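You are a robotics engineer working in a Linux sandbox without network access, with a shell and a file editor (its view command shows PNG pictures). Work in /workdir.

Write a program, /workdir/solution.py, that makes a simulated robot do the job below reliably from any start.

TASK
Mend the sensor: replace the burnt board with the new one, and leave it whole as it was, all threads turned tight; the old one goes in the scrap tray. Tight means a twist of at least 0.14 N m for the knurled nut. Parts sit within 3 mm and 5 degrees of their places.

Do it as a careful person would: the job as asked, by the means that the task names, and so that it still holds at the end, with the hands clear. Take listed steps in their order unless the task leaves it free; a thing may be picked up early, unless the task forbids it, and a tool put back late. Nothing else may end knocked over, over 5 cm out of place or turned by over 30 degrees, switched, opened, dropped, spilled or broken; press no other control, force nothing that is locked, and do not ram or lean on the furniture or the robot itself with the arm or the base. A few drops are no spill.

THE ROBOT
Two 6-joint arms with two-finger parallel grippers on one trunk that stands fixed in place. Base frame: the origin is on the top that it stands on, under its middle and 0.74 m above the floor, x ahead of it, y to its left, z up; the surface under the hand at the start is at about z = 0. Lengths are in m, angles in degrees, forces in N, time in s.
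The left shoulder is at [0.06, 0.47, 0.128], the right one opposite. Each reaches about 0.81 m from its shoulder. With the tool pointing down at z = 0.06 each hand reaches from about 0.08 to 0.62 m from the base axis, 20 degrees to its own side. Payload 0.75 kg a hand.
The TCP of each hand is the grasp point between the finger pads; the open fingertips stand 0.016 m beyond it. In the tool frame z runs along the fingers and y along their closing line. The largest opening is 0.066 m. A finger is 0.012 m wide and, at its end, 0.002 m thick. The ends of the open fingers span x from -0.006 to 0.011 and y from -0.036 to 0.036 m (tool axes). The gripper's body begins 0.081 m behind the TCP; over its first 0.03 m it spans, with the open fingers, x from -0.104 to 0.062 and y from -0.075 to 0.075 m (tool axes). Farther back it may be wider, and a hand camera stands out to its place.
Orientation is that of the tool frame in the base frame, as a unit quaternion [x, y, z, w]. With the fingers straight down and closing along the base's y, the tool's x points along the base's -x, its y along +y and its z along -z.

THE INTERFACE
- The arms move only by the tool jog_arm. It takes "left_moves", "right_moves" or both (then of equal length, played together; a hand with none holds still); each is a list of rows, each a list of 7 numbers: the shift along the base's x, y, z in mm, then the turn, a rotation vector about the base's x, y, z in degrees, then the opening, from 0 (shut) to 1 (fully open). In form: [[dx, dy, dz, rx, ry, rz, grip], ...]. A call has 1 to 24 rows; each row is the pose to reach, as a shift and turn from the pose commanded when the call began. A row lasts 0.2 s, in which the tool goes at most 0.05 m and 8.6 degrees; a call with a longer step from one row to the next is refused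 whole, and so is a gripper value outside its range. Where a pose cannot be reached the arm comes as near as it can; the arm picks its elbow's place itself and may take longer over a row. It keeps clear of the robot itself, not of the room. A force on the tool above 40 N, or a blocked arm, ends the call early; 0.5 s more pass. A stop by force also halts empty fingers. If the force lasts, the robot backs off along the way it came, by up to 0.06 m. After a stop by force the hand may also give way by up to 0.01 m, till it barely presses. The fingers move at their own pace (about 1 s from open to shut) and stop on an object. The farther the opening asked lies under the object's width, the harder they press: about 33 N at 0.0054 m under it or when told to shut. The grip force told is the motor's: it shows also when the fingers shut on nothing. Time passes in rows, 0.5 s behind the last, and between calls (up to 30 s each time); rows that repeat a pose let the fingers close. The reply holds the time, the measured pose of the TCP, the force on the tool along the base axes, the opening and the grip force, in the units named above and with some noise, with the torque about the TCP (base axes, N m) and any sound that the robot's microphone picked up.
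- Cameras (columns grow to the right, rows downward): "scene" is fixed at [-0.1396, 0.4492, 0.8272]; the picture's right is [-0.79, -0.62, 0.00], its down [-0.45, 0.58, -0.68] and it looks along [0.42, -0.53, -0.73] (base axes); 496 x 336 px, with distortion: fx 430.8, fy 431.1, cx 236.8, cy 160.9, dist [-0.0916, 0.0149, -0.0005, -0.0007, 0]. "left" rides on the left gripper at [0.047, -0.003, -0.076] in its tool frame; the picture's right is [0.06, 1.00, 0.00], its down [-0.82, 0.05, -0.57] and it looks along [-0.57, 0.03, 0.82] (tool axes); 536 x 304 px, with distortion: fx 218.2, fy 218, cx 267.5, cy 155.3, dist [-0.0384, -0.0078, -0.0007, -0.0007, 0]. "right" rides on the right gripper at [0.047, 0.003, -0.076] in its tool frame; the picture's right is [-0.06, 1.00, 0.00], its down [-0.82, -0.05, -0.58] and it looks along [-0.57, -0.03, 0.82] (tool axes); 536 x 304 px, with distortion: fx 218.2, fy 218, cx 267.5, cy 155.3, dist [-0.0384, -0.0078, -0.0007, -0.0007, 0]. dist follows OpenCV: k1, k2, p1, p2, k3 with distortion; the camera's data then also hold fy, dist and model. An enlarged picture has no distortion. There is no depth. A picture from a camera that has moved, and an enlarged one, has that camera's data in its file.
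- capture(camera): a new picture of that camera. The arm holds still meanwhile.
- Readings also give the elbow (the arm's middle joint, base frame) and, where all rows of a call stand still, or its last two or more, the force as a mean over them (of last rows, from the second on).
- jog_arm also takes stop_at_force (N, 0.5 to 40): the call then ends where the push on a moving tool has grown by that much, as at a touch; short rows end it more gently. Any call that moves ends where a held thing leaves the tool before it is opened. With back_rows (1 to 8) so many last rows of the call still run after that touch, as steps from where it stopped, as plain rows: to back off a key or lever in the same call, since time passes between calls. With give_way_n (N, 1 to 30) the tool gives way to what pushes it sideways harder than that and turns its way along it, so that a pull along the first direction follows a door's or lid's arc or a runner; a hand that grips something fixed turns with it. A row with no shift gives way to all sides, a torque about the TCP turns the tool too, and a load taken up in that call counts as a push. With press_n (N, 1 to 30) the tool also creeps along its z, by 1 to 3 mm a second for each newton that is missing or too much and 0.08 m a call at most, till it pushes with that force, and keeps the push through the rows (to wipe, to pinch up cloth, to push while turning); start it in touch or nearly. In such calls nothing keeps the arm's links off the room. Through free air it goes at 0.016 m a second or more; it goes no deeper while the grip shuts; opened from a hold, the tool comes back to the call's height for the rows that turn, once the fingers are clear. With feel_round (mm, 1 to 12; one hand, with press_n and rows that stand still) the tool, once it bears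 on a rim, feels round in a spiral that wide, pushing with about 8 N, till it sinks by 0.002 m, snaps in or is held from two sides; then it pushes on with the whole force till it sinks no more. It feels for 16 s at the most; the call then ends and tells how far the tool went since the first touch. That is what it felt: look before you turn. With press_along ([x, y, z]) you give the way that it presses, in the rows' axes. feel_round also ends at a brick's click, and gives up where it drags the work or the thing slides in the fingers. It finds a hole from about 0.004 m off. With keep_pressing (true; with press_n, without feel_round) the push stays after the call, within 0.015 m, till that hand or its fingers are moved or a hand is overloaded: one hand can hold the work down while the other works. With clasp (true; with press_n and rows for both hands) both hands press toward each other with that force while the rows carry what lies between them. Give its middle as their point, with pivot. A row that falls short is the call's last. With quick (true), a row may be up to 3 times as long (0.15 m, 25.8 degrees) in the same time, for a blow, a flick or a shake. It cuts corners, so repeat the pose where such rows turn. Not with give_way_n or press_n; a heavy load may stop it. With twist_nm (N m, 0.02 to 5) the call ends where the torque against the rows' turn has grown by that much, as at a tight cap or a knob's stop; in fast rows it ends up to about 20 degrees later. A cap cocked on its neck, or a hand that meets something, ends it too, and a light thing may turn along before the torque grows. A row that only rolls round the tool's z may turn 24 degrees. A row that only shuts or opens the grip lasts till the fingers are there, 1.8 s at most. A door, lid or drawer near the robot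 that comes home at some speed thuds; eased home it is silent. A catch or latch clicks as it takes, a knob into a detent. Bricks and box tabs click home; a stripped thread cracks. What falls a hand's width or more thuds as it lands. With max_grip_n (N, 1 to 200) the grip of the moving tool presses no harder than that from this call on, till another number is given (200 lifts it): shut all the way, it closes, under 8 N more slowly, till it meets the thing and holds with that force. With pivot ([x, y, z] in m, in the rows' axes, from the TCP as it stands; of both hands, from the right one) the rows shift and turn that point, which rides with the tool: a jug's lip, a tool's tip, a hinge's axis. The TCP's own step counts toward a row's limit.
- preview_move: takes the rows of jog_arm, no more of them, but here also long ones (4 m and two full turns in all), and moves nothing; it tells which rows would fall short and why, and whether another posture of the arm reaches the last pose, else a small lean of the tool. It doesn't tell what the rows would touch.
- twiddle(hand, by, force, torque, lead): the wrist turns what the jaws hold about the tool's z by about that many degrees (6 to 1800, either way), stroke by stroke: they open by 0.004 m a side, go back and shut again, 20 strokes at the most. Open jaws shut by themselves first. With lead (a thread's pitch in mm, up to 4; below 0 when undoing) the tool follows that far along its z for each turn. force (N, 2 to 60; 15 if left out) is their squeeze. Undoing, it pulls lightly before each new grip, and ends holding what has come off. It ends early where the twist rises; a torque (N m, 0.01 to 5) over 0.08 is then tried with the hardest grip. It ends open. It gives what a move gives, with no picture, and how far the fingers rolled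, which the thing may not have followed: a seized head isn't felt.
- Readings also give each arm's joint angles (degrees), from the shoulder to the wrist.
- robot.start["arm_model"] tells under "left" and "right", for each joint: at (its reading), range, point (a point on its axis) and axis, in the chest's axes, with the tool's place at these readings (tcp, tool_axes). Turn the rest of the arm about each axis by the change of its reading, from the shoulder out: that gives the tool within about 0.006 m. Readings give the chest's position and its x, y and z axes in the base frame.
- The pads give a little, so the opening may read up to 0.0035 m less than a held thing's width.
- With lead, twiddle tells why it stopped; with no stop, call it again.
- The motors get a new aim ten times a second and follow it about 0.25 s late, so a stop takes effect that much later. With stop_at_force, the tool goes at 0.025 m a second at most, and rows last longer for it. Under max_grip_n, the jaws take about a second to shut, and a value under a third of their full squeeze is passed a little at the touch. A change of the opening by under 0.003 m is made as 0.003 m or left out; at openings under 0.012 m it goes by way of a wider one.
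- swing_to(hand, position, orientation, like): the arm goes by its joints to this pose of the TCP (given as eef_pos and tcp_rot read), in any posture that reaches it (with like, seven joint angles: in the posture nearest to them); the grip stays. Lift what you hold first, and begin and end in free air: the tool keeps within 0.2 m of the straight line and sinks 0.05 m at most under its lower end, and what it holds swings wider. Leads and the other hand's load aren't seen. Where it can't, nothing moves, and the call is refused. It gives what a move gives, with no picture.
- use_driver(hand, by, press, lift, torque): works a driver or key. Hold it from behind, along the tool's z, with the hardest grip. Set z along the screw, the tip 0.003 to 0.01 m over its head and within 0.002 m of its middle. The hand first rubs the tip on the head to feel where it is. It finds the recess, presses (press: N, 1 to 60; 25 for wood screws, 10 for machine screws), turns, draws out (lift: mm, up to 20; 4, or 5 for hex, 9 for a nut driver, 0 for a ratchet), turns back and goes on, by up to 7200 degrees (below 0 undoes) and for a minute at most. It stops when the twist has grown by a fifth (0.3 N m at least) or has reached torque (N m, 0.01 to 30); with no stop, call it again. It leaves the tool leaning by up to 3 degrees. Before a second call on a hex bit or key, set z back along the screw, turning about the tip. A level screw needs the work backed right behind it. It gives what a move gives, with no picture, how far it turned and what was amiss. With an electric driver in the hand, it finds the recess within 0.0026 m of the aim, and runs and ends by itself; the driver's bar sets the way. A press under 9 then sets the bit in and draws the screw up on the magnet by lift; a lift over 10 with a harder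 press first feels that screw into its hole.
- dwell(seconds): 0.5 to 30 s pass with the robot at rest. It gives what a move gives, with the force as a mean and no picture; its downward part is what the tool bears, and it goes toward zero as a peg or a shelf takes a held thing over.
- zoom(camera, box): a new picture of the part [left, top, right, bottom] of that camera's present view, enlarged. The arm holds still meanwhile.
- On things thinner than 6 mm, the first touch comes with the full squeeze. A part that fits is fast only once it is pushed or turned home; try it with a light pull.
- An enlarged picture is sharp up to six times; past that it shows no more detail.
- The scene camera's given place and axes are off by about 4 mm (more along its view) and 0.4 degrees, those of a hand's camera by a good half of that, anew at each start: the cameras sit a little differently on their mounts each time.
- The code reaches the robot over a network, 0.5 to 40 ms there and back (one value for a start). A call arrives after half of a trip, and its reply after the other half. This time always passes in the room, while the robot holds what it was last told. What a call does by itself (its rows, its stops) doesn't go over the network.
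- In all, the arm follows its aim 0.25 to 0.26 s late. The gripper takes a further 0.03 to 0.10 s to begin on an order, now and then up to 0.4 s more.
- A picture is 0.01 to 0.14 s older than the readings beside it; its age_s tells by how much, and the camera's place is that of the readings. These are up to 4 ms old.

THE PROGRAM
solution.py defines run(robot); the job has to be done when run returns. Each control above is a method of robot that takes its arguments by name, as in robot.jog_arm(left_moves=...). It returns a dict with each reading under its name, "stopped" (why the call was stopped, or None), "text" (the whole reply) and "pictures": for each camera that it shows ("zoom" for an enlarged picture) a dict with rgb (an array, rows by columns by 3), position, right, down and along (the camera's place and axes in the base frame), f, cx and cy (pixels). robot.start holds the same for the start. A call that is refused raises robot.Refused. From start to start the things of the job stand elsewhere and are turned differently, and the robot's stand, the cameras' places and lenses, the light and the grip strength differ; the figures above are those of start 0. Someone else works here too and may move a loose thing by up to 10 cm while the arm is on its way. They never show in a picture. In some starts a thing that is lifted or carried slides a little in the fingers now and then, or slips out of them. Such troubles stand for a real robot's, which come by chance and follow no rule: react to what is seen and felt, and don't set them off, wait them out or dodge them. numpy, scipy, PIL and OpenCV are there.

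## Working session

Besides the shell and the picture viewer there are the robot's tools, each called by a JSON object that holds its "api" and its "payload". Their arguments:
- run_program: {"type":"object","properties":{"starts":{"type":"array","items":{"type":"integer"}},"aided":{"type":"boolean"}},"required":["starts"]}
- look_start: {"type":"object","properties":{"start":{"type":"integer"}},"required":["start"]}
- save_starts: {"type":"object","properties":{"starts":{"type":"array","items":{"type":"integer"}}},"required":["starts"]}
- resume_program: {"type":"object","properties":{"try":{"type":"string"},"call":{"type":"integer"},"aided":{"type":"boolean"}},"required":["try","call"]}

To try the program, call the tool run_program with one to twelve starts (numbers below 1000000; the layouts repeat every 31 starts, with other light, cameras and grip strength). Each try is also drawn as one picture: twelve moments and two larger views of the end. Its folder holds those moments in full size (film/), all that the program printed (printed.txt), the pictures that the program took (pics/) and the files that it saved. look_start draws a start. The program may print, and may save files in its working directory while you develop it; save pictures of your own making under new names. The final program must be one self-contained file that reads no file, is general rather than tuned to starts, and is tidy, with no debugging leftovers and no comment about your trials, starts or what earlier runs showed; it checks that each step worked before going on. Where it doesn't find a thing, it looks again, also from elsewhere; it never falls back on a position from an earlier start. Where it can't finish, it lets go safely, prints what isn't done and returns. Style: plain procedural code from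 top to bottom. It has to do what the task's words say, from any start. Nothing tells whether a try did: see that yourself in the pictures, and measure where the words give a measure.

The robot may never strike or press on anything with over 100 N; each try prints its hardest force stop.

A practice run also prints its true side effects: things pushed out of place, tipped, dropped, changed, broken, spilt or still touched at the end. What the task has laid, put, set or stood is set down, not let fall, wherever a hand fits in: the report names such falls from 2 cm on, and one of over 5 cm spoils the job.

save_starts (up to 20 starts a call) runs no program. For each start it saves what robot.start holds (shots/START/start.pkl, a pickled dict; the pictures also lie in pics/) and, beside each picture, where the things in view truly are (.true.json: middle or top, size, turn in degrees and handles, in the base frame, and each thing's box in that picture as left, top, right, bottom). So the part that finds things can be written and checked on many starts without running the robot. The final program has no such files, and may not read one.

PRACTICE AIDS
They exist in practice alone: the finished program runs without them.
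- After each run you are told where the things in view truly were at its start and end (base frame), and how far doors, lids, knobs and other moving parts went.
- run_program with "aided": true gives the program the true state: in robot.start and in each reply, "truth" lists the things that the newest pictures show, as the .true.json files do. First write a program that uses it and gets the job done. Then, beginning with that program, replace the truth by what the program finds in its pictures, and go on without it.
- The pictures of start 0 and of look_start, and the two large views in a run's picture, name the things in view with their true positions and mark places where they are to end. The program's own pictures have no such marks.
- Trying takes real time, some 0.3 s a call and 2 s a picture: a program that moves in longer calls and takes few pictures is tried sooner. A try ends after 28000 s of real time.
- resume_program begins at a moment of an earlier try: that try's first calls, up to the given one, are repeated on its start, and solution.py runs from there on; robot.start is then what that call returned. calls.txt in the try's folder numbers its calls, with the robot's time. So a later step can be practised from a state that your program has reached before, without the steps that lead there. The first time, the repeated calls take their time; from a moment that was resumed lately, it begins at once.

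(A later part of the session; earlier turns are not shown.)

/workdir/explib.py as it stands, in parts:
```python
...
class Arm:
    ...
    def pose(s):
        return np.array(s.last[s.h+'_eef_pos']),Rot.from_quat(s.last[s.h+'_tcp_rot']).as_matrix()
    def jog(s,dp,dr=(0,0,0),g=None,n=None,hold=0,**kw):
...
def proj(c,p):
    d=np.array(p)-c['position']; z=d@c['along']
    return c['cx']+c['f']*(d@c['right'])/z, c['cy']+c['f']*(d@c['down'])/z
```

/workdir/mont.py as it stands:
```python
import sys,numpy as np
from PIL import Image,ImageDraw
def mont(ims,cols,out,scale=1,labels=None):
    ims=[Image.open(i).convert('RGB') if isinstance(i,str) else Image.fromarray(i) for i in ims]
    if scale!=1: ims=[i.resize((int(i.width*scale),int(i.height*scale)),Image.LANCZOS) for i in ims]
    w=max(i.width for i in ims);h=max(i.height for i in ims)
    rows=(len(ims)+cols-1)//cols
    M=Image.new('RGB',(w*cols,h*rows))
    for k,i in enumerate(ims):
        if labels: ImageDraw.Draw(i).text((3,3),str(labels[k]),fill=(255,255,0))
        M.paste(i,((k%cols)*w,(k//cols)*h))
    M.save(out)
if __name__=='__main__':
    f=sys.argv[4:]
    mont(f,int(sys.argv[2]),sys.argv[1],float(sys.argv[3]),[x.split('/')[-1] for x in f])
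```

View /workdir/tmp/m.png

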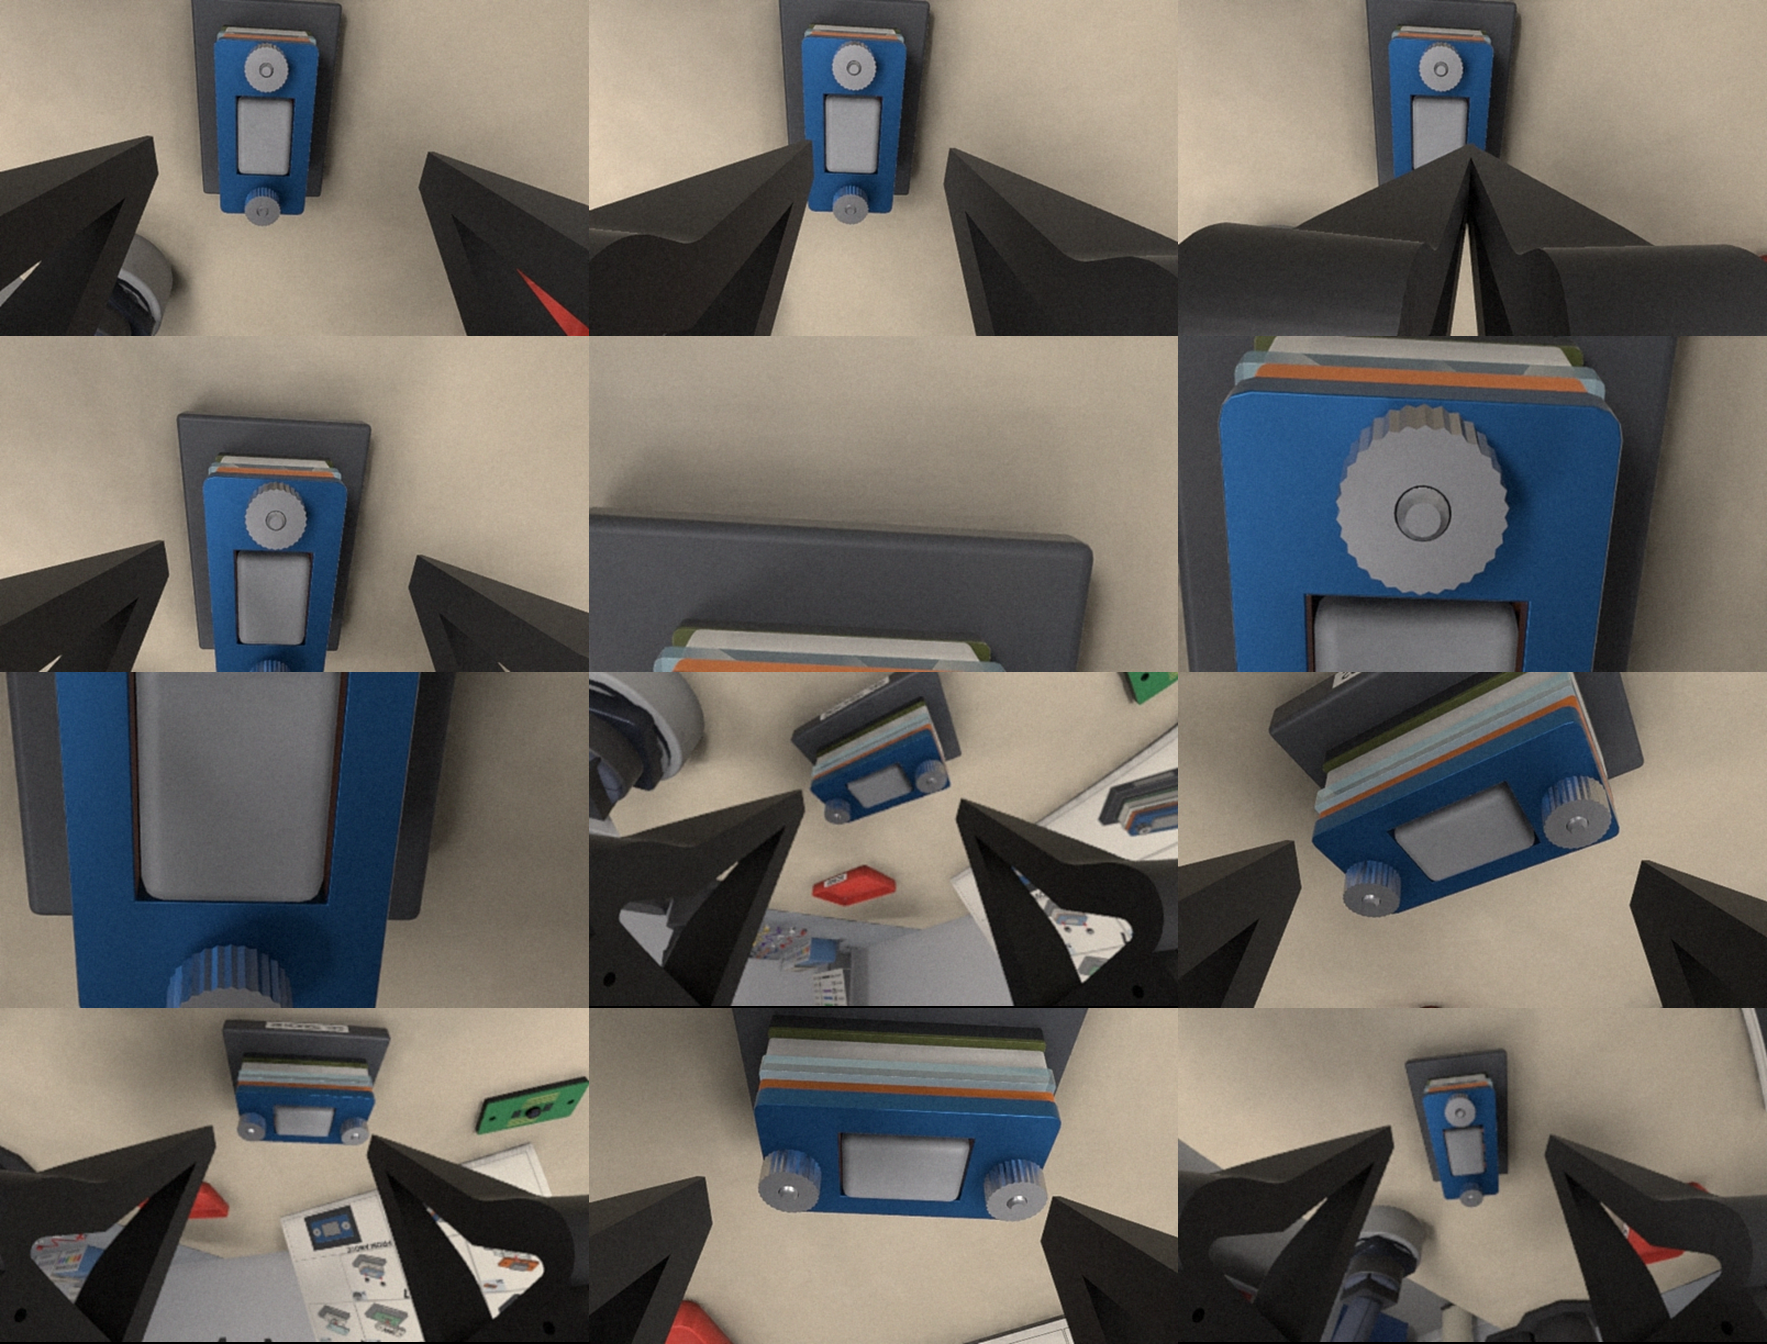

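```bash
cd /workdir; cat > vis0.py <<'E'
import numpy as np, cv2
from scipy.spatial.transform import Rotation as Rot
from scipy import ndimage
np.set_printoptions(precision=2,suppress=True,linewidth=200)
def pose(R=np.eye(3),p=(0,0,0)):
    T=np.eye(4);T[:3,:3]=R;T[:3,3]=p;return T
def rot(v): return Rot.from_rotvec(np.asarray(v,float),degrees=True).as_matrix()
def rv(T): return Rot.from_matrix(T[:3,:3]).as_rotvec(degrees=True)
def ap(T,P): return np.asarray(P)@T[:3,:3].T+T[:3,3]
inv=np.linalg.inv
def campose(pic):
    R=np.column_stack([pic['right'],pic['down'],pic['along']]);u,_,v=np.linalg.svd(R)
    return pose(u@v,np.array(pic['position'])*1000)
def project(pic,P):
    x=P[...,0]/P[...,2];y=P[...,1]/P[...,2]
    if 'dist' in pic:
        k1,k2,p1,p2,k3=pic['dist'];r=x*x+y*y;s=1+k1*r+k2*r*r+k3*r**3
        x,y=x*s+2*p1*x*y+p2*(r+2*x*x),y*s+p1*(r+2*y*y)+2*p2*x*y
    return np.stack([pic['cx']+pic['f']*x,pic['cy']+pic.get('fy',pic['f'])*y],-1)
def Kmat(pic): return np.array([[pic['f'],0,pic['cx']],[0,pic.get('fy',pic['f']),pic['cy']],[0,0,1.]])
def rays(pic,uv):
    n=cv2.undistortPoints(np.array(uv,float).reshape(-1,1,2),Kmat(pic),np.array(pic.get('dist',np.zeros(5)),float)).reshape(-1,2)
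    return np.column_stack([n,np.ones(len(n))])
def outline(a,b,r,z,step=1.5,c=(0,0)):
    P=[];N=[]
    for k,(sx,sy) in enumerate(((1,1),(-1,1),(-1,-1),(1,-1))):
        n=np.array([np.cos(k*np.pi/2),np.sin(k*np.pi/2)]).round();t=np.array([-n[1],n[0]])
        d,l=(a,b) if k%2==0 else (b,a)
        m=int(2*(l-r)/step)
        for i in range(m):
            P.append(n*d+t*(l-r)*(2*(i+.5)/m-1));N.append(n)
        m=int(round(r*np.pi/2/step))
        for i in range(m):
            an=(k+(i+.5)/m)*np.pi/2;n=np.array([np.cos(an),np.sin(an)])
            P.append(np.array([sx*(a-r),sy*(b-r)])+r*n);N.append(n)
    P=np.array(P)+c;N=np.array(N)
    return np.column_stack([P,np.full(len(P),z)]),np.column_stack([N,np.zeros(len(N))])
def rectify(pic,T,z,a=70,b=50,s=8,c=(0,0)):
    X,Y=np.meshgrid(np.arange(-a,a,1/s)+c[0],np.arange(b,-b,-1/s)+c[1])
    uv=project(pic,ap(T,np.stack([X,Y,np.full_like(X,z)],-1))).astype(np.float32)
    return cv2.remap(pic['rgb'],uv[...,0],uv[...,1],cv2.INTER_CUBIC)
def grid(im,a,b,s,c=(0,0),g=5):
    im=im.copy()
    for x in range(-200,200,g):
        u=int(round((x-c[0]+a)*s))
        if 0<=u<im.shape[1]:
            im[::4,u]=(255,255,0);cv2.putText(im,str(x),(u+2,10),0,.35,(255,0,0))
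    for y in range(-200,200,g):
        v=int(round((b-(y-c[1]))*s))
        if 0<=v<im.shape[0]:
            im[v,::4]=(255,255,0);cv2.putText(im,str(y),(2,v-2),0,.35,(255,0,0))
    return im
def fitedges(pic,T,getpts,reach=(6,3,2)):
    img=np.sqrt(pic['rgb'].astype(np.float32))*16;H,W=img.shape[:2]
    for r in reach:
        P,N=getpts(T);Tg=np.cross([0,0,1.],N)
        uv=project(pic,ap(T,P));t=project(pic,ap(T,P+.1*Tg))-uv;t/=np.linalg.norm(t,axis=1)[:,None]
        n=np.column_stack([t[:,1],-t[:,0]])
        ok=(uv[:,0]>r+2)&(uv[:,0]<W-r-3)&(uv[:,1]>r+2)&(uv[:,1]<H-r-3)
        P,uv,t,n=P[ok],uv[ok],t[ok],n[ok]
        s=np.arange(-r-2,r+2.1,.5)
        prof=0
        for o in (-1,0,1):
            q=(uv[:,None]+s[None,:,None]*n[:,None]+o*t[:,None]).astype(np.float32)
            prof=prof+cv2.remap(img,q[...,0],q[...,1],cv2.INTER_CUBIC)/3
        g=np.linalg.norm(ndimage.gaussian_filter1d(prof,1.3,axis=1,order=1),axis=2)*2
        g2=g*np.exp(-.5*(s/r)**2)
        pk=np.zeros_like(g,bool);pk[:,3:-3]=(g[:,3:-3]>=g[:,2:-4])&(g[:,3:-3]>g[:,4:-2])
        k=np.argmax(g2*pk,1).clip(1,len(s)-2);i=np.arange(len(k))
        a,b,c=g[i,k-1],g[i,k],g[i,k+1]
        off=s[k]+.25*(a-c)/np.minimum(a-2*b+c,-1e-6)
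        good=pk[i,k]&(b>3)
        tgt=uv+off[:,None]*n
        for it in range(6):
            Q=ap(T,P);u0=project(pic,Q);e=((tgt-u0)*n).sum(1)
            J=np.zeros((len(P),6))
            for j in range(6):
                d=np.zeros(6);d[j]=.01
                J[:,j]=((project(pic,ap(T@pose(rot(d[3:]),d[:3]),P))-u0)*n).sum(1)/.01
            sg=max(.25,r*.5*.6**it)
            w=good/(1+(e/sg)**2)**2
            d=np.linalg.solve(J.T@(J*w[:,None])+1e-3*np.eye(6),J.T@(w*e))
            T=T@pose(rot(d[3:]),d[:3])
    inl=good&(abs(e)<.7)
    return T,inl.mean(),np.sqrt(np.mean(e[inl]**2)),(P,e,good)
def toolpose(L,h): return pose(Rot.from_quat(L[h+'_tcp_rot']).as_matrix(),np.array(L[h+'_eef_pos'])*1000)
E
cat > a1.py <<'E'
from vis0 import *
import pickle
from mont import mont
L=pickle.load(open('runs/007_start0/log.pkl','rb'))
W=pose(rot([0,0,59]),[186,66,0])
def bez(T):
    P,N=outline(48,25,4,67)
    c=inv(T)[:3,3]
    return P,N
def init(pic):
    im=pic['rgb'].astype(float);m=((im[...,2]>im[...,0]*1.8)&(im[...,2]>40)).astype(np.uint8)
    m=cv2.morphologyEx(m,cv2.MORPH_OPEN,np.ones((3,3)))
    n,lab,st,ce=cv2.connectedComponentsWithStats(m);k=1+np.argmax(st[1:,4])
    h=cv2.convexHull(np.column_stack(np.nonzero(lab==k)[::-1]).astype(np.float32))
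    q=cv2.approxPolyN(h,4).reshape(4,2)
    T0=inv(campose(pic))@W
    C=np.array([[48,25,67],[-48,25,67],[-48,-25,67],[48,-25,67.]])
    u=project(pic,ap(T0,C));u+=q.mean(0)-u.mean(0)
    q=np.array([q[np.argmin(np.linalg.norm(q-x,axis=1))] for x in u])
    ok,r,t=cv2.solvePnP(C,rays(pic,q)[:,:2].copy(),np.eye(3),None,Rot.from_matrix(T0[:3,:3]).as_rotvec().copy(),T0[:3,3].copy(),True)
    return pose(Rot.from_rotvec(r.ravel()).as_matrix(),t.ravel())
if __name__=='__main__':
    for i in (0,-1,-2):
        pic=L[i][2];T,f,s,_=fitedges(pic,init(pic),bez);print(f,s)
        E=W@inv(T);print(E[:3,3]-campose(pic)[:3,3],rv(E@inv(campose(pic))))
        if i==0:
            ims=[grid(rectify(pic,T,z,70,50,6),70,50,6) for z in (67,80,20,82)]
            T0=T
    mont(ims,2,'tmp/m.png')
E
python3 a1.py
```

```text
0.8882978723404256 0.227619178385745
[-1.65 -4.55  3.26] [-0.25 -3.5   0.48]
0.7021276595744681 0.1813646175934453
[ 12.13 -16.21  14.95] [ 1.54  2.45 -0.75]
0.7712765957446809 0.2074762599423816
[  8.33 -18.04  13.94] [ 1.96  1.15 -0.08]
```

View /workdir/tmp/m.png

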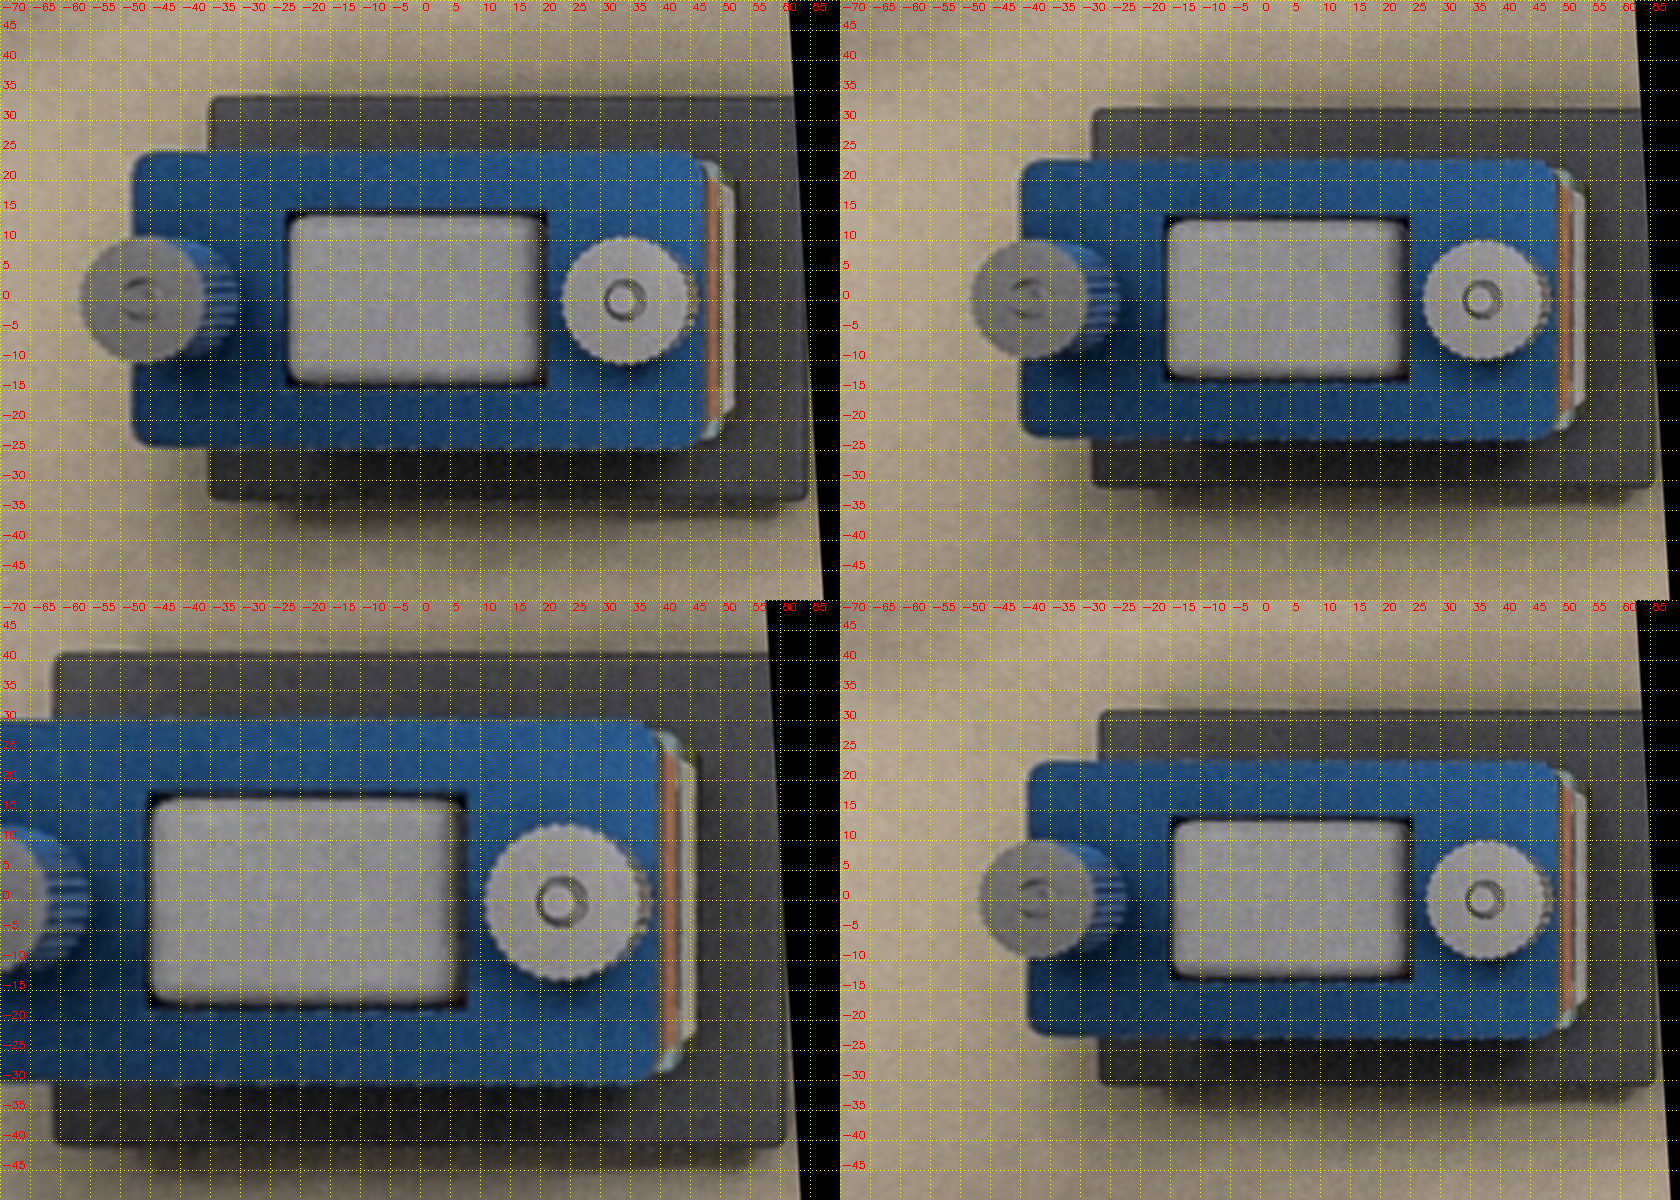

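```bash
cd /workdir; cat > vis1.py <<'E'
from vis0 import *
def prism(a,b,r,z0,z1,x=0.,holes=(),fillet=0.,step=1.5,bottom=True,top=True):
    return dict(a=a,b=b,r=r,z0=z0,z1=z1,x=x,holes=holes,fillet=fillet,step=step,bottom=bottom,top=top)
def sdf(x,y,a,b,r):
    u,v=abs(x)-a+r,abs(y)-b+r
    return np.hypot(np.maximum(u,0),np.maximum(v,0))+np.minimum(np.maximum(u,v),0)-r
def hidden(P,c,solids):
    out=np.zeros(len(P),bool);d=c-P
    for s in solids:
        m=.1+.4*s['fillet']
        t0=np.clip((s['z0']+m-P[:,2])/d[:,2],0,1);t1=np.clip((s['z1']-m-P[:,2])/d[:,2],0,1)
        n=max(3,int(s['z1']-s['z0'])//2)
        t=t0[:,None]+(t1-t0)[:,None]*np.linspace(0,1,n)
        x=P[:,:1]+t*d[:,:1]-s['x'];y=P[:,1:2]+t*d[:,1:2]
        ins=sdf(x,y,s['a'],s['b'],s['r'])<-m
        for a,b,r,hx in s['holes']: ins&=sdf(x-hx,y,a,b,r)>m
        out|=ins.any(1)&(t1>t0)
    return out
def edges(solids,c):
    Ps,Ts,Is=[],[],[]
    for i,s in enumerate(solids):
        f=s['fillet']
        loops=[(s['a']-f,s['b']-f,max(s['r']-f,0),s['x'],1)]+[(a,b,r,s['x']+x,-1) for a,b,r,x in s['holes']]
        for a,b,r,x,sg in loops:
            for top in (1,0):
                if not s['top' if top else 'bottom']: continue
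                P,N=outline(a,b,r,s['z1']-f if top else s['z0']+f,min(s['step'],a/3),(x,0))
                Tg=np.cross([0,0,1.],N);facing=((c-P)*N).sum(1)*sg>0
                keep=np.ones(len(P),bool) if top else facing
                if f:
                    keep=facing!=top
                    m=np.cross(Tg,c-P);m/=np.linalg.norm(m,axis=1)[:,None]
                    P=P+f*m*np.sign((m*N).sum(1))[:,None]
                Ps.append(P[keep]);Ts.append(Tg[keep]);Is.append(np.full(keep.sum(),i))
        if s['a']==s['b']==s['r']:
            d=c[:2]-[s['x'],0];D=np.hypot(*d)
            if D>3*s['r']:
                z=np.arange(s['z0']+1,s['z1']-.5,s['step'])
                for sg in (1,-1):
                    an=np.arctan2(d[1],d[0])+sg*np.arccos(s['r']/D)
                    Ps.append(np.column_stack([np.full(len(z),s['x']+s['r']*np.cos(an)),np.full(len(z),s['r']*np.sin(an)),z]))
                    Ts.append(np.tile([0,0,1.],(len(z),1)));Is.append(np.full(len(z),i))
    P,Tg,I=np.vstack(Ps),np.vstack(Ts),np.concatenate(Is)
    k=~hidden(P,c,solids)
    return P[k],Tg[k],I[k]
def fit(pic,T,solids,reach=(6,3,2),use=None):
    img=np.sqrt(pic['rgb'].astype(np.float32))*16;H,W=img.shape[:2]
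    for r in reach:
        P,Tg,I=edges(solids,inv(T)[:3,3])
        uv=project(pic,ap(T,P));t=project(pic,ap(T,P+.1*Tg))-uv;t/=np.linalg.norm(t,axis=1)[:,None]
        n=np.column_stack([t[:,1],-t[:,0]])
        ok=(uv[:,0]>r+2)&(uv[:,0]<W-r-3)&(uv[:,1]>r+2)&(uv[:,1]<H-r-3)
        if use is not None: ok&=np.isin(I,use)
        P,uv,t,n,I=P[ok],uv[ok],t[ok],n[ok],I[ok]
        s=np.arange(-r-2,r+2.1,.5)
        prof=0
        for o in (-1,0,1):
            q=(uv[:,None]+s[None,:,None]*n[:,None]+o*t[:,None]).astype(np.float32)
            prof=prof+cv2.remap(img,q[...,0],q[...,1],cv2.INTER_CUBIC)/3
        g=np.linalg.norm(ndimage.gaussian_filter1d(prof,1.3,axis=1,order=1),axis=2)*2
        a,b,c=g[:,2:-4],g[:,3:-3],g[:,4:-2]
        pk=(b>=a)&(b>c)&(b>3)
        off=s[3:-3]+.25*((a-c)/np.minimum(a-2*b+c,-1e-6)).clip(-1,1)
        st=pk*np.minimum(b,25)/25
        st=st*b/b.max(1,keepdims=True)
        for it in range(7):
            Q=ap(T,P);u0=project(pic,Q);E=off-((u0-uv)*n).sum(1)[:,None]
            sg=max(.35,r*.7*.65**it)
            Wt=np.sqrt(st)/(1+(E/sg)**2)**2
            k=np.argmax(Wt,1);i=np.arange(len(k));e=E[i,k];w=Wt[i,k]
            J=np.zeros((len(P),6))
            for j in range(6):
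                d=np.zeros(6);d[j]=.01
                J[:,j]=((project(pic,ap(T@pose(rot(d[3:]),d[:3]),P))-u0)*n).sum(1)/.01
            d=np.linalg.solve(J.T@(J*w[:,None])+1e-2*np.eye(6),J.T@(w*e))
            T=T@pose(rot(d[3:]),d[:3])
    good=pk[i,k]
    inl=good&(abs(e)<.7)
    return T,inl.mean(),np.sqrt(np.mean(e[inl]**2)),(P,e,good,I,n)
def overlay(pic,T,info,s=3,crop=None):
    im=cv2.resize(pic['rgb'],None,fx=s,fy=s,interpolation=cv2.INTER_CUBIC)
    P,e,good=info[:3]
    uv=(project(pic,ap(T,P))+.5)*s-.5
    for u,a,g in zip(uv,e,good):
        cv2.circle(im,(int(round(u[0])),int(round(u[1]))),1,(0,255,0) if g and abs(a)<.7 else (255,0,0),-1)
    lo=np.maximum(uv.min(0)-30,0).astype(int);hi=(uv.max(0)+30).astype(int)
    return im[lo[1]:hi[1],lo[0]:hi[0]]
BASE=prism(62,42,2,0,20,fillet=2)
SENSOR=[BASE,prism(48,25,4,59,67,holes=[(22,15,0,0)]),prism(9.8,9.8,9.8,67,80,38,holes=[(3.2,3.2,3.2,0)]),prism(9.8,9.8,9.8,67,80,-38,holes=[(3.2,3.2,3.2,0)]),
 prism(48,22,4,51,59,top=False),prism(48,25,4,43,51),prism(48,22,4,29,43,top=False),prism(48,25,3,20,29),prism(21,14,3,59,70,fillet=2,top=False,bottom=False)]
E
cat > a2.py <<'E'
from vis1 import *
from a1 import L,W,init,mont
ims=[]
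for i in (0,6,-1,-3):
    pic=L[i][2];T=init(pic)
    best=None
    for dx in (-1.5,0,1.5):
      for ry in (-3,0,3):
        r=fit(pic,T@pose(p=[dx,0,67])@pose(rot([0,ry,0]))@pose(p=[0,0,-67]),SENSOR,use=[0,1,2,3])
        if best is None or r[1]>best[1]: best=r
    T,f,s,info=best;print(f,s)
    E=W@inv(T);print(E[:3,3]-campose(pic)[:3,3],rv(E@inv(campose(pic))))
    ims.append(overlay(pic,T,info,3 if i>=0 else 2.3))
mont(ims,2,'tmp/m.png')
E
python3 a2.py
```

```text
0.7791495198902606 0.35756016800201296
[-0.34 -2.42  4.73] [-0.46 -3.33  0.57]
0.7831325301204819 0.33528727693072263
[-0.03 -2.7   3.25] [-1.11 -2.83 -0.24]
0.4470588235294118 0.3246808585577756
[ 12.53 -15.73  15.38] [ 1.44  2.63 -0.88]
0.46842105263157896 0.3225661245528258
[ 19.29   1.06 -10.25] [-5.69  1.1  -4.28]
```

View /workdir/tmp/m.png

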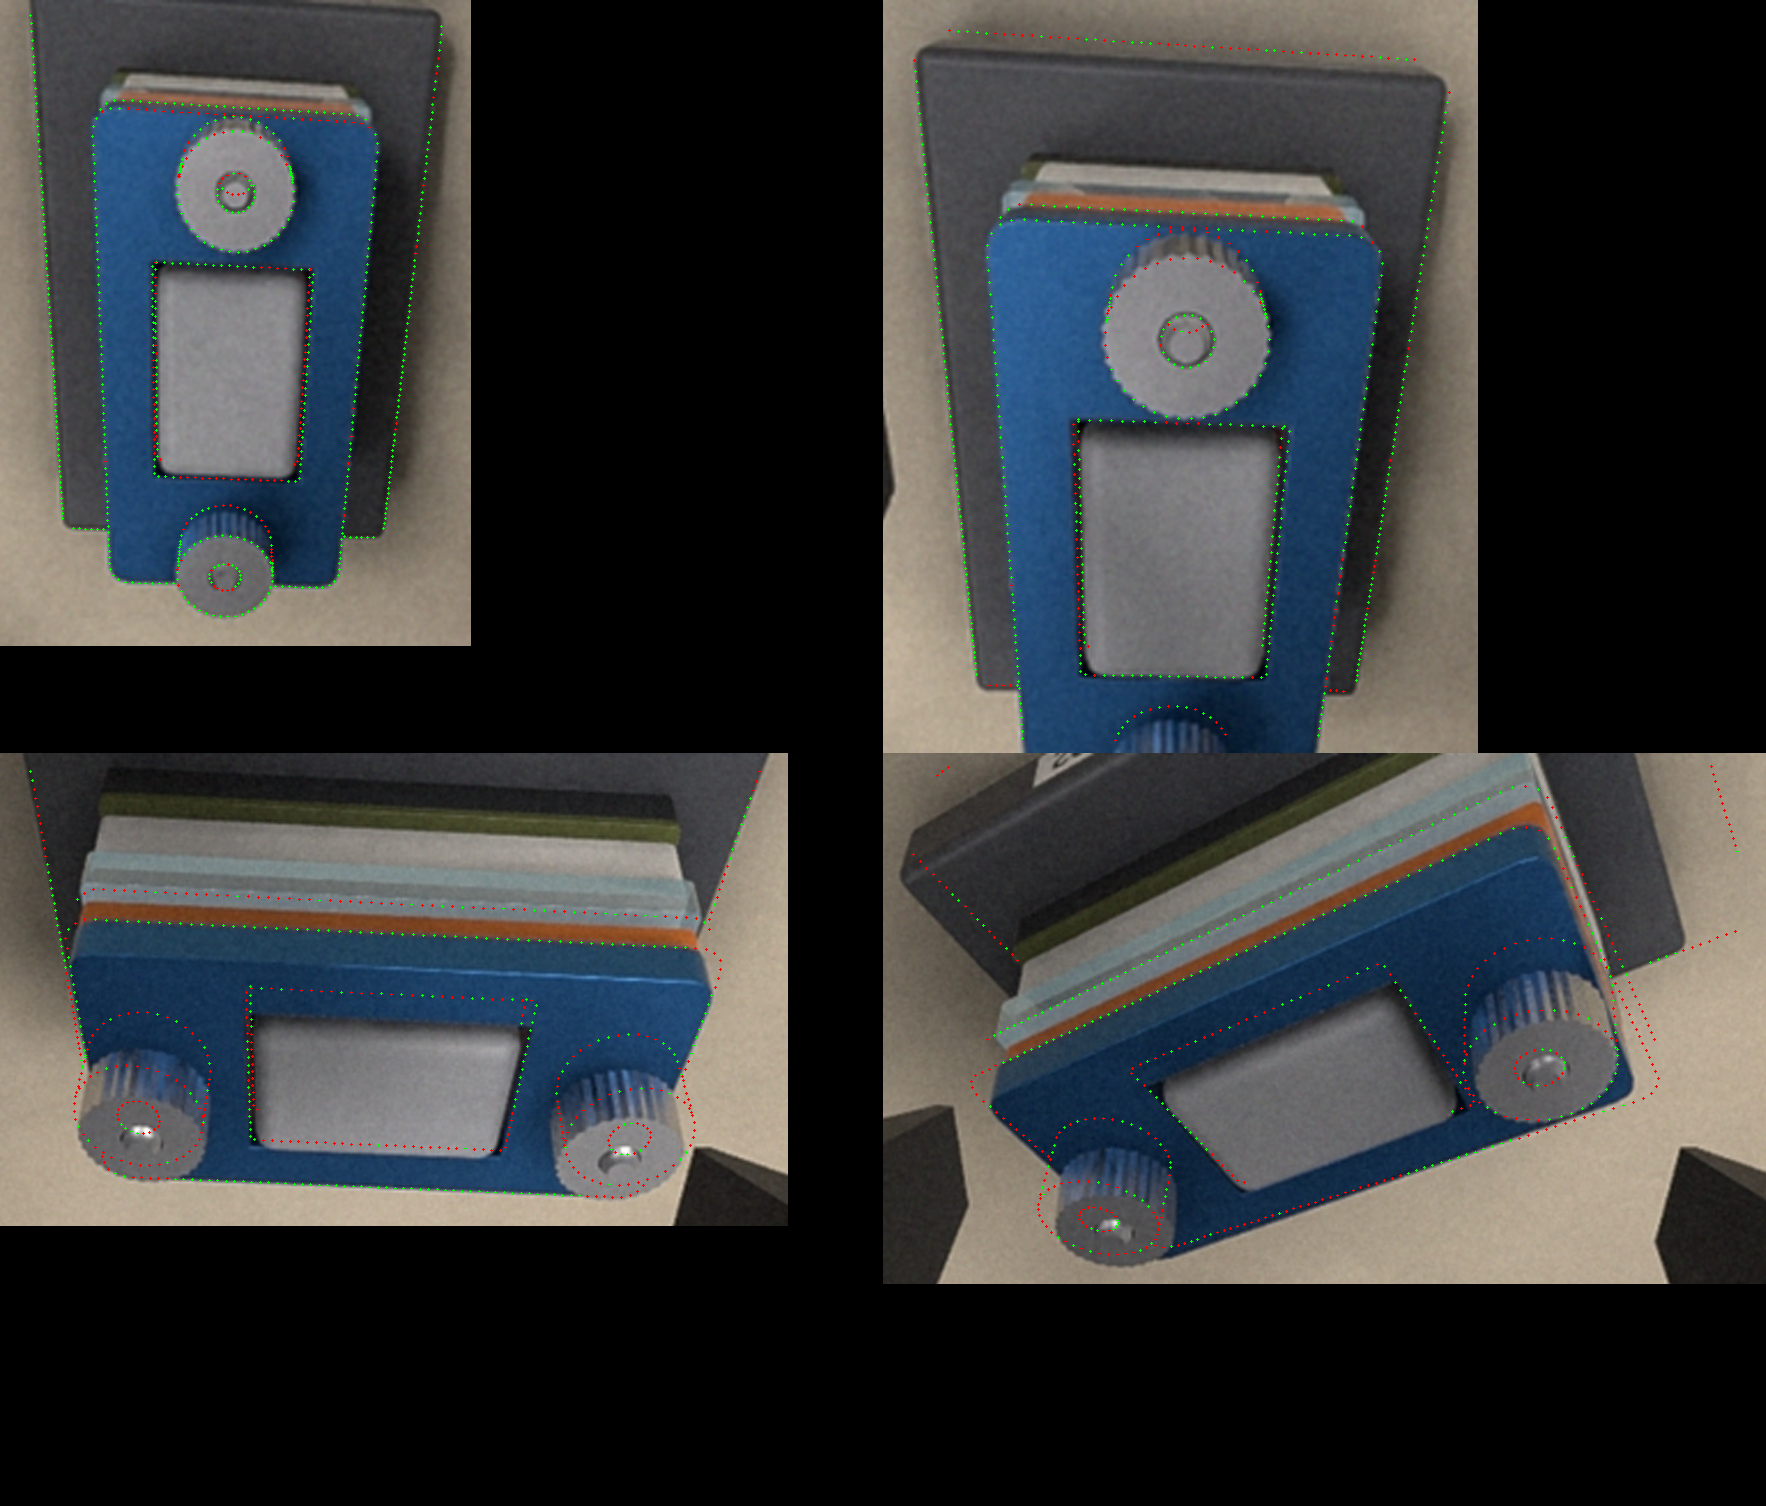

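```bash
cd /workdir; cat > a3.py <<'E'
from vis1 import *
from a1 import L,W,init,mont
import pickle
pic=L[6][2];T=fit(pic,init(pic),SENSOR,use=[0,1,2,3])[0]
Wr=campose(pic)@T
out=[]
for i in list(range(6))+[6]+list(range(10,len(L))):
    tag,rd,pic=L[i]
    T0=inv(campose(pic))@Wr
    best=None
    for d in ((0,0),(2,0),(-2,0),(0,2),(0,-2)):
        r=fit(pic,T0@pose(p=[d[0],d[1],0]),SENSOR,use=[0,1,2,3],reach=(8,4,2))
        if best is None or r[1]>best[1]: best=r
        if best[1]>.72:break
    T,f,s,info=best
    Tt=toolpose(rd,'left');X=inv(Tt)@campose(pic)
    true=W@inv(T)@inv(X)
    if f>.7: Wr=campose(pic)@T
    E=inv(Tt)@true
    print(tag,'%.2f %.2f'%(f,s),'read',Tt[:3,3],'err',true[:3,3]-Tt[:3,3],'rot(tool)',rv(E),'F',rd['left_wrist_force'],rd['left_torque'])
    out.append((tag,f,rd,Tt,true,T,X))
print(X)
pickle.dump(out,open('tmp/a3.pkl','wb'))
E
python3 a3.py
```

```text
fing 0.50 0.37 read [206.2  98.7 198.6] err [ 6.55 -0.36 -2.83] rot(tool) [-2.66 -3.14 -1.39] F [0.0, 0.7, -0.1] [0.15, 0.11, 0.0]
fing 0.57 0.35 read [206.3  98.  198.7] err [ 5.13 -2.76  0.47] rot(tool) [-2.79 -1.55 -1.07] F [0.7, -4.2, 1.5] [0.18, 0.12, 0.01]
fing 0.50 0.35 read [206.1  97.9 198.8] err [ 4.48 -3.83  1.15] rot(tool) [-2.82 -0.89 -0.92] F [-1.4, 1.8, -1.8] [-0.16, -0.14, 0.04]
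fing 0.49 0.36 read [206.6  99.  198.9] err [ 5.52 -2.12  0.21] rot(tool) [-2.76 -1.88 -1.17] F [-0.7, 2.5, -2.6] [-0.2, 0.0, -0.04]
fing 0.46 0.30 read [207.   97.9 199. ] err [ 6.04 -0.76 -7.91] rot(tool) [-2.43 -3.32 -1.38] F [1.3, -4.2, 2.1] [0.18, 0.06, 0.0]
fing 0.56 0.34 read [206.6  97.8 199.2] err [ 4.66 -3.59  0.68] rot(tool) [-2.8  -1.09 -0.98] F [-1.1, 2.0, -2.3] [-0.12, -0.14, -0.02]
geo 0.78 0.33 read [202.7  97.  122. ] err [ 3.39 -4.24  3.44] rot(tool) [-3.05  0.84  0.26] F [-0.7, 4.3, -0.2] [-0.13, 0.01, 0.01]
rep 0.70 0.28 read [201.8  96.4 124.3] err [ 2.65 -5.51  4.94] rot(tool) [-3.27  2.25  0.39] F [0.2, -0.7, 2.8] [0.18, 0.01, 0.01]
rep 0.71 0.29 read [200.5  97.5 119. ] err [ 2.42 -4.99  4.56] rot(tool) [-3.36  2.26  0.48] F [-3.3, 6.6, -2.7] [-0.11, -0.11, -0.01]
rep 0.70 0.30 read [201.2  97.7 119.3] err [ 2.93 -5.59  4.36] rot(tool) [-3.19  2.38  0.49] F [-2.7, 6.9, -1.7] [-0.13, -0.1, -0.01]
rep 0.72 0.30 read [202.2  96.5 116.7] err [ 2.84 -5.6   4.44] rot(tool) [-3.18  2.34  0.43] F [1.0, -0.9, 0.2] [0.19, 0.0, -0.01]
rep 0.72 0.29 read [201.7  95.7 117.2] err [ 2.74 -5.6   4.23] rot(tool) [-3.16  2.27  0.51] F [-2.8, 4.7, -2.3] [-0.09, -0.11, -0.02]
rep 0.75 0.31 read [200.8  94.1 118.8] err [ 2.58 -5.33  4.24] rot(tool) [-3.1   2.17  0.4 ] F [0.9, -5.7, 1.9] [0.17, 0.12, 0.02]
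rep 0.72 0.30 read [203.3  96.9 115.3] err [ 3.05 -5.77  4.87] rot(tool) [-3.23  2.37  0.4 ] F [3.4, -9.3, 0.3] [0.18, 0.02, -0.03]
rep 0.72 0.30 read [201.9  96.8 115.2] err [ 2.91 -5.62  4.05] rot(tool) [-2.9   2.44  0.46] F [0.4, -1.0, -1.8] [0.07, 0.05, 0.02]
rep 0.70 0.29 read [200.7  97.9 118.9] err [ 2.45 -5.58  4.38] rot(tool) [-3.27  2.34  0.47] F [-2.6, 7.4, -1.5] [-0.14, -0.03, 0.02]
rep 0.71 0.28 read [200.7  97.8 119. ] err [ 2.86 -4.87  4.66] rot(tool) [-3.46  2.43  0.38] F [-3.2, 6.0, -1.2] [0.18, -0.03, -0.03]
rep 0.73 0.31 read [201.8  94.5 121.9] err [ 2.71 -5.76  4.38] rot(tool) [-2.98  2.21  0.48] F [1.8, -2.7, 1.7] [0.16, 0.12, 0.02]
rep 0.72 0.29 read [200.7  98.4 119.7] err [ 2.2  -5.1   4.55] rot(tool) [-3.38  2.37  0.43] F [-2.1, 7.1, -1.3] [-0.13, -0.03, 0.03]
rep 0.72 0.30 read [201.2  97.3 119.7] err [ 2.84 -5.5   4.71] rot(tool) [-3.31  2.31  0.4 ] F [-3.5, 7.1, -1.6] [-0.13, -0.12, -0.02]
rep 0.71 0.29 read [200.  99. 119.] err [ 2.73 -5.37  4.58] rot(tool) [-3.32  2.43  0.5 ] F [-3.2, 6.6, -2.2] [-0.13, -0.07, -0.04]
rep 0.72 0.31 read [202.8  96.1 122. ] err [ 2.64 -5.39  4.87] rot(tool) [-3.14  2.34  0.31] F [0.9, -2.9, 3.0] [0.19, -0.01, 0.0]
rep 0.70 0.29 read [201.   98.6 119. ] err [ 2.32 -5.29  4.36] rot(tool) [-3.3   2.46  0.41] F [-2.3, 6.3, -1.9] [-0.18, -0.02, 0.01]
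rep 0.69 0.28 read [202.3  98.  119.5] err [ 2.5  -5.35  4.18] rot(tool) [-3.21  2.43  0.44] F [-3.8, 6.9, -1.6] [-0.13, 0.01, 0.02]
rep 0.70 0.29 read [202.4  96.5 118.5] err [ 2.66 -5.39  4.74] rot(tool) [-3.28  2.28  0.47] F [-3.2, 7.3, -1.8] [-0.16, -0.13, -0.02]
rep 0.71 0.29 read [202.   98.8 116.7] err [ 2.53 -5.46  4.47] rot(tool) [-3.26  2.47  0.47] F [-2.8, 5.3, -1.7] [-0.18, -0.08, 0.0]
rep 0.77 0.32 read [202.8  94.8 115.9] err [ 3.45 -5.49  4.57] rot(tool) [-2.96  2.25  0.41] F [2.7, -8.9, -0.2] [0.09, 0.08, 0.01]
rep 0.70 0.30 read [201.5  98.2 120.8] err [ 2.48 -5.37  4.51] rot(tool) [-3.21  2.42  0.53] F [-2.3, 7.3, -2.0] [-0.13, -0.02, 0.02]
rep 0.72 0.28 read [201.5  99.4 119.6] err [ 2.43 -5.23  4.9 ] rot(tool) [-3.45  2.44  0.45] F [-3.6, 6.9, -1.7] [-0.14, -0.13, -0.01]
rep 0.71 0.27 read [201.5  96.5 119. ] err [ 2.61 -5.26  4.64] rot(tool) [-3.16  2.32  0.4 ] F [2.0, -5.4, 1.3] [0.15, 0.12, 0.04]
rep 0.73 0.31 read [199.   99.  116.3] err [ 2.3  -5.49  4.19] rot(tool) [-3.26  2.43  0.45] F [-1.3, 2.2, -2.2] [0.17, 0.15, 0.0]
var 0.73 0.30 read [239.1 102.1 159.6] err [ 5.47 -3.76  5.27] rot(tool) [-2.03  2.18  0.45] F [0.4, -0.3, -4.1] [0.19, 0.01, -0.02]
var 0.71 0.36 read [225.   89.8 170.2] err [ 2.54 -4.97  6.27] rot(tool) [-3.84  1.   -0.65] F [-3.0, 8.5, -2.0] [-0.15, 0.01, 0.0]
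var 0.72 0.32 read [176.9  95.4 142.1] err [ 3.79 -3.12  3.03] rot(tool) [-3.61  0.89 -0.06] F [3.5, -8.7, 1.6] [0.25, 0.0, 0.0]
var 0.76 0.31 read [196.2  93.2 173.7] err [ 4.04 -4.02  4.33] rot(tool) [-3.28  1.45 -0.68] F [-2.3, 7.6, -2.7] [-0.15, 0.03, 0.02]
var 0.71 0.35 read [249.1  95.6 134.7] err [ 4.25 -3.21  4.97] rot(tool) [-3.3   1.82 -0.28] F [-3.6, 6.8, -1.4] [0.22, 0.01, -0.04]
var 0.74 0.34 read [249.9 137.2 156.5] err [ 4.99 -4.29  6.92] rot(tool) [-2.71  2.72 -0.16] F [4.3, -9.0, 0.9] [0.12, 0.13, 0.03]
var 0.76 0.34 read [226.4 127.9 133.7] err [ 4.65 -2.51  4.66] rot(tool) [-2.96  2.31  0.28] F [4.2, -8.3, 0.5] [0.15, 0.03, -0.06]
var 0.71 0.33 read [214.3  86.6 154.6] err [ 2.   -4.36  5.65] rot(tool) [-3.74  0.38 -0.11] F [-3.1, 6.4, -1.8] [-0.16, -0.03, -0.01]
var 0.74 0.34 read [219.7  69.5 163.6] err [ 3.89 -4.66  3.9 ] rot(tool) [-3.02  1.59 -0.76] F [-3.1, 9.0, -2.9] [-0.12, -0.04, 0.0]
var 0.69 0.33 read [188.5 121.6 132.1] err [ 3.39 -4.04  5.02] rot(tool) [-3.86  1.1   0.25] F [2.3, -7.7, 0.5] [0.16, -0.01, -0.01]
var 0.71 0.32 read [177.3 110.  156.8] err [ 3.87 -4.47  4.25] rot(tool) [-2.77  1.96  0.1 ] F [1.0, -1.7, -3.1] [0.2, -0.02, -0.02]
var 0.76 0.33 read [227.3  75.8 152.8] err [ 2.65 -4.41  4.32] rot(tool) [-3.58  1.04 -0.38] F [-3.2, 8.2, -2.8] [-0.2, 0.05, 0.01]
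var 0.67 0.33 read [234.4 138.4 130.2] err [ 3.31 -3.15  6.95] rot(tool) [-3.34  1.3   0.46] F [3.1, -6.8, 0.7] [0.13, 0.06, -0.01]
var 0.73 0.34 read [222.3 113.9 133.4] err [ 4.18 -4.06  5.26] rot(tool) [-3.32  1.18  0.21] F [-2.4, 6.5, -1.5] [-0.11, -0.12, -0.01]
var 0.70 0.31 read [210.  108.2 155.3] err [ 3.97 -3.3   3.95] rot(tool) [-2.71  2.02 -0.09] F [0.2, -0.7, -4.6] [-0.18, -0.15, -0.01]
var 0.71 0.30 read [235.3 107.  184.5] err [ 4.98 -2.55  4.43] rot(tool) [-2.77  1.86 -0.08] F [-3.4, 6.5, -3.1] [-0.13, -0.14, -0.01]
side 0.50 0.35 read [157.3 120.  140.5] err [ 1.53  4.94 10.45] rot(tool) [-3.13 -1.46  0.84] F [0.8, -7.4, 1.8] [0.21, -0.02, -0.01]
side 0.39 0.33 read [157.3 120.  140.5] err [ 1.04 -0.3   4.42] rot(tool) [-5.1  -1.51  0.61] F [0.8, -7.4, 1.8] [0.21, -0.02, -0.01]
side 0.41 0.34 read [133.8  96.9 140.1] err [15.24 -6.77 -0.66] rot(tool) [-0.7   1.64  0.69] F [-1.2, 6.3, -1.2] [-0.13, -0.01, -0.07]
side 0.33 0.33 read [133.8  96.9 140.1] err [10.07 -2.85  0.39] rot(tool) [-1.45 -1.7   0.23] F [-1.2, 6.3, -1.2] [-0.13, -0.01, -0.07]
[[  0.06  -0.82  -0.58  47.29]
 [  1.     0.05   0.03  -2.18]
 [  0.    -0.58   0.82 -75.71]
 [  0.     0.     0.     1.  ]]
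```

```bash
cd /workdir; sed -i 's/img=np.sqrt(pic\[.rgb.\].astype(np.float32))\*16;H,W=img.shape\[:2\]/img=pic["rgb"].astype(np.float32);H,W=img.shape[:2]/' vis1.py; cat > a4.py <<'E'
from vis1 import *
from a1 import L,W,init,mont
import pickle
O=pickle.load(open('tmp/a3.pkl','rb'))
rng=np.random.default_rng(0)
ims=[];res={}
for i in (-4,-2):
    tag,rd,pic=L[i];T0=O[i][5]
    best=None
    for k in range(40):
        Tb=T0 if best is None or k<15 else best[0]
        sc=3 if k<25 else 1
        r=fit(pic,Tb@pose(p=[0,0,60])@pose(rot(rng.normal(size=3)*sc*.7),rng.normal(size=3)*sc)@pose(p=[0,0,-60]),SENSOR,use=[0,1,2,3],reach=(4,2))
        if best is None or r[1]>best[1]: best=r
    print(best[1:3]);res[i]=best[0]
    T0=best[0];pic=L[i+1][2];best=None
    for k in range(20):
        Tb=T0 if best is None else best[0]
        r=fit(pic,Tb@pose(p=[0,0,60])@pose(rot(rng.normal(size=3)*.7),rng.normal(size=3))@pose(p=[0,0,-60]),SENSOR,reach=(4,2))
        if best is None or r[1]>best[1]: best=r
    print(best[1:3]);res[i+1]=best[0]
    ims.append(overlay(pic,best[0],best[3],2.3))
    r=fit(L[i][2],best[0],SENSOR,reach=(1.5,))
    T=best[0]@pose(np.array([[1,0,0],[0,0,-1],[0,1,0.]]))
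    ims.append(grid(rectify(pic,T,-25,70,45,6,c=(0,40)),70,45,6,c=(0,40)))
pickle.dump(res,open('tmp/a4.pkl','wb'))
mont(ims,2,'tmp/m.png')
E
python3 a4.py
```

```text
(np.float64(0.5928677563150074), np.float64(0.31648333281012164))
(np.float64(0.5148861646234676), np.float64(0.34153734000091795))
(np.float64(0.4699367088607595), np.float64(0.3397993019427746))
(np.float64(0.4504310344827586), np.float64(0.313822080190542))
```

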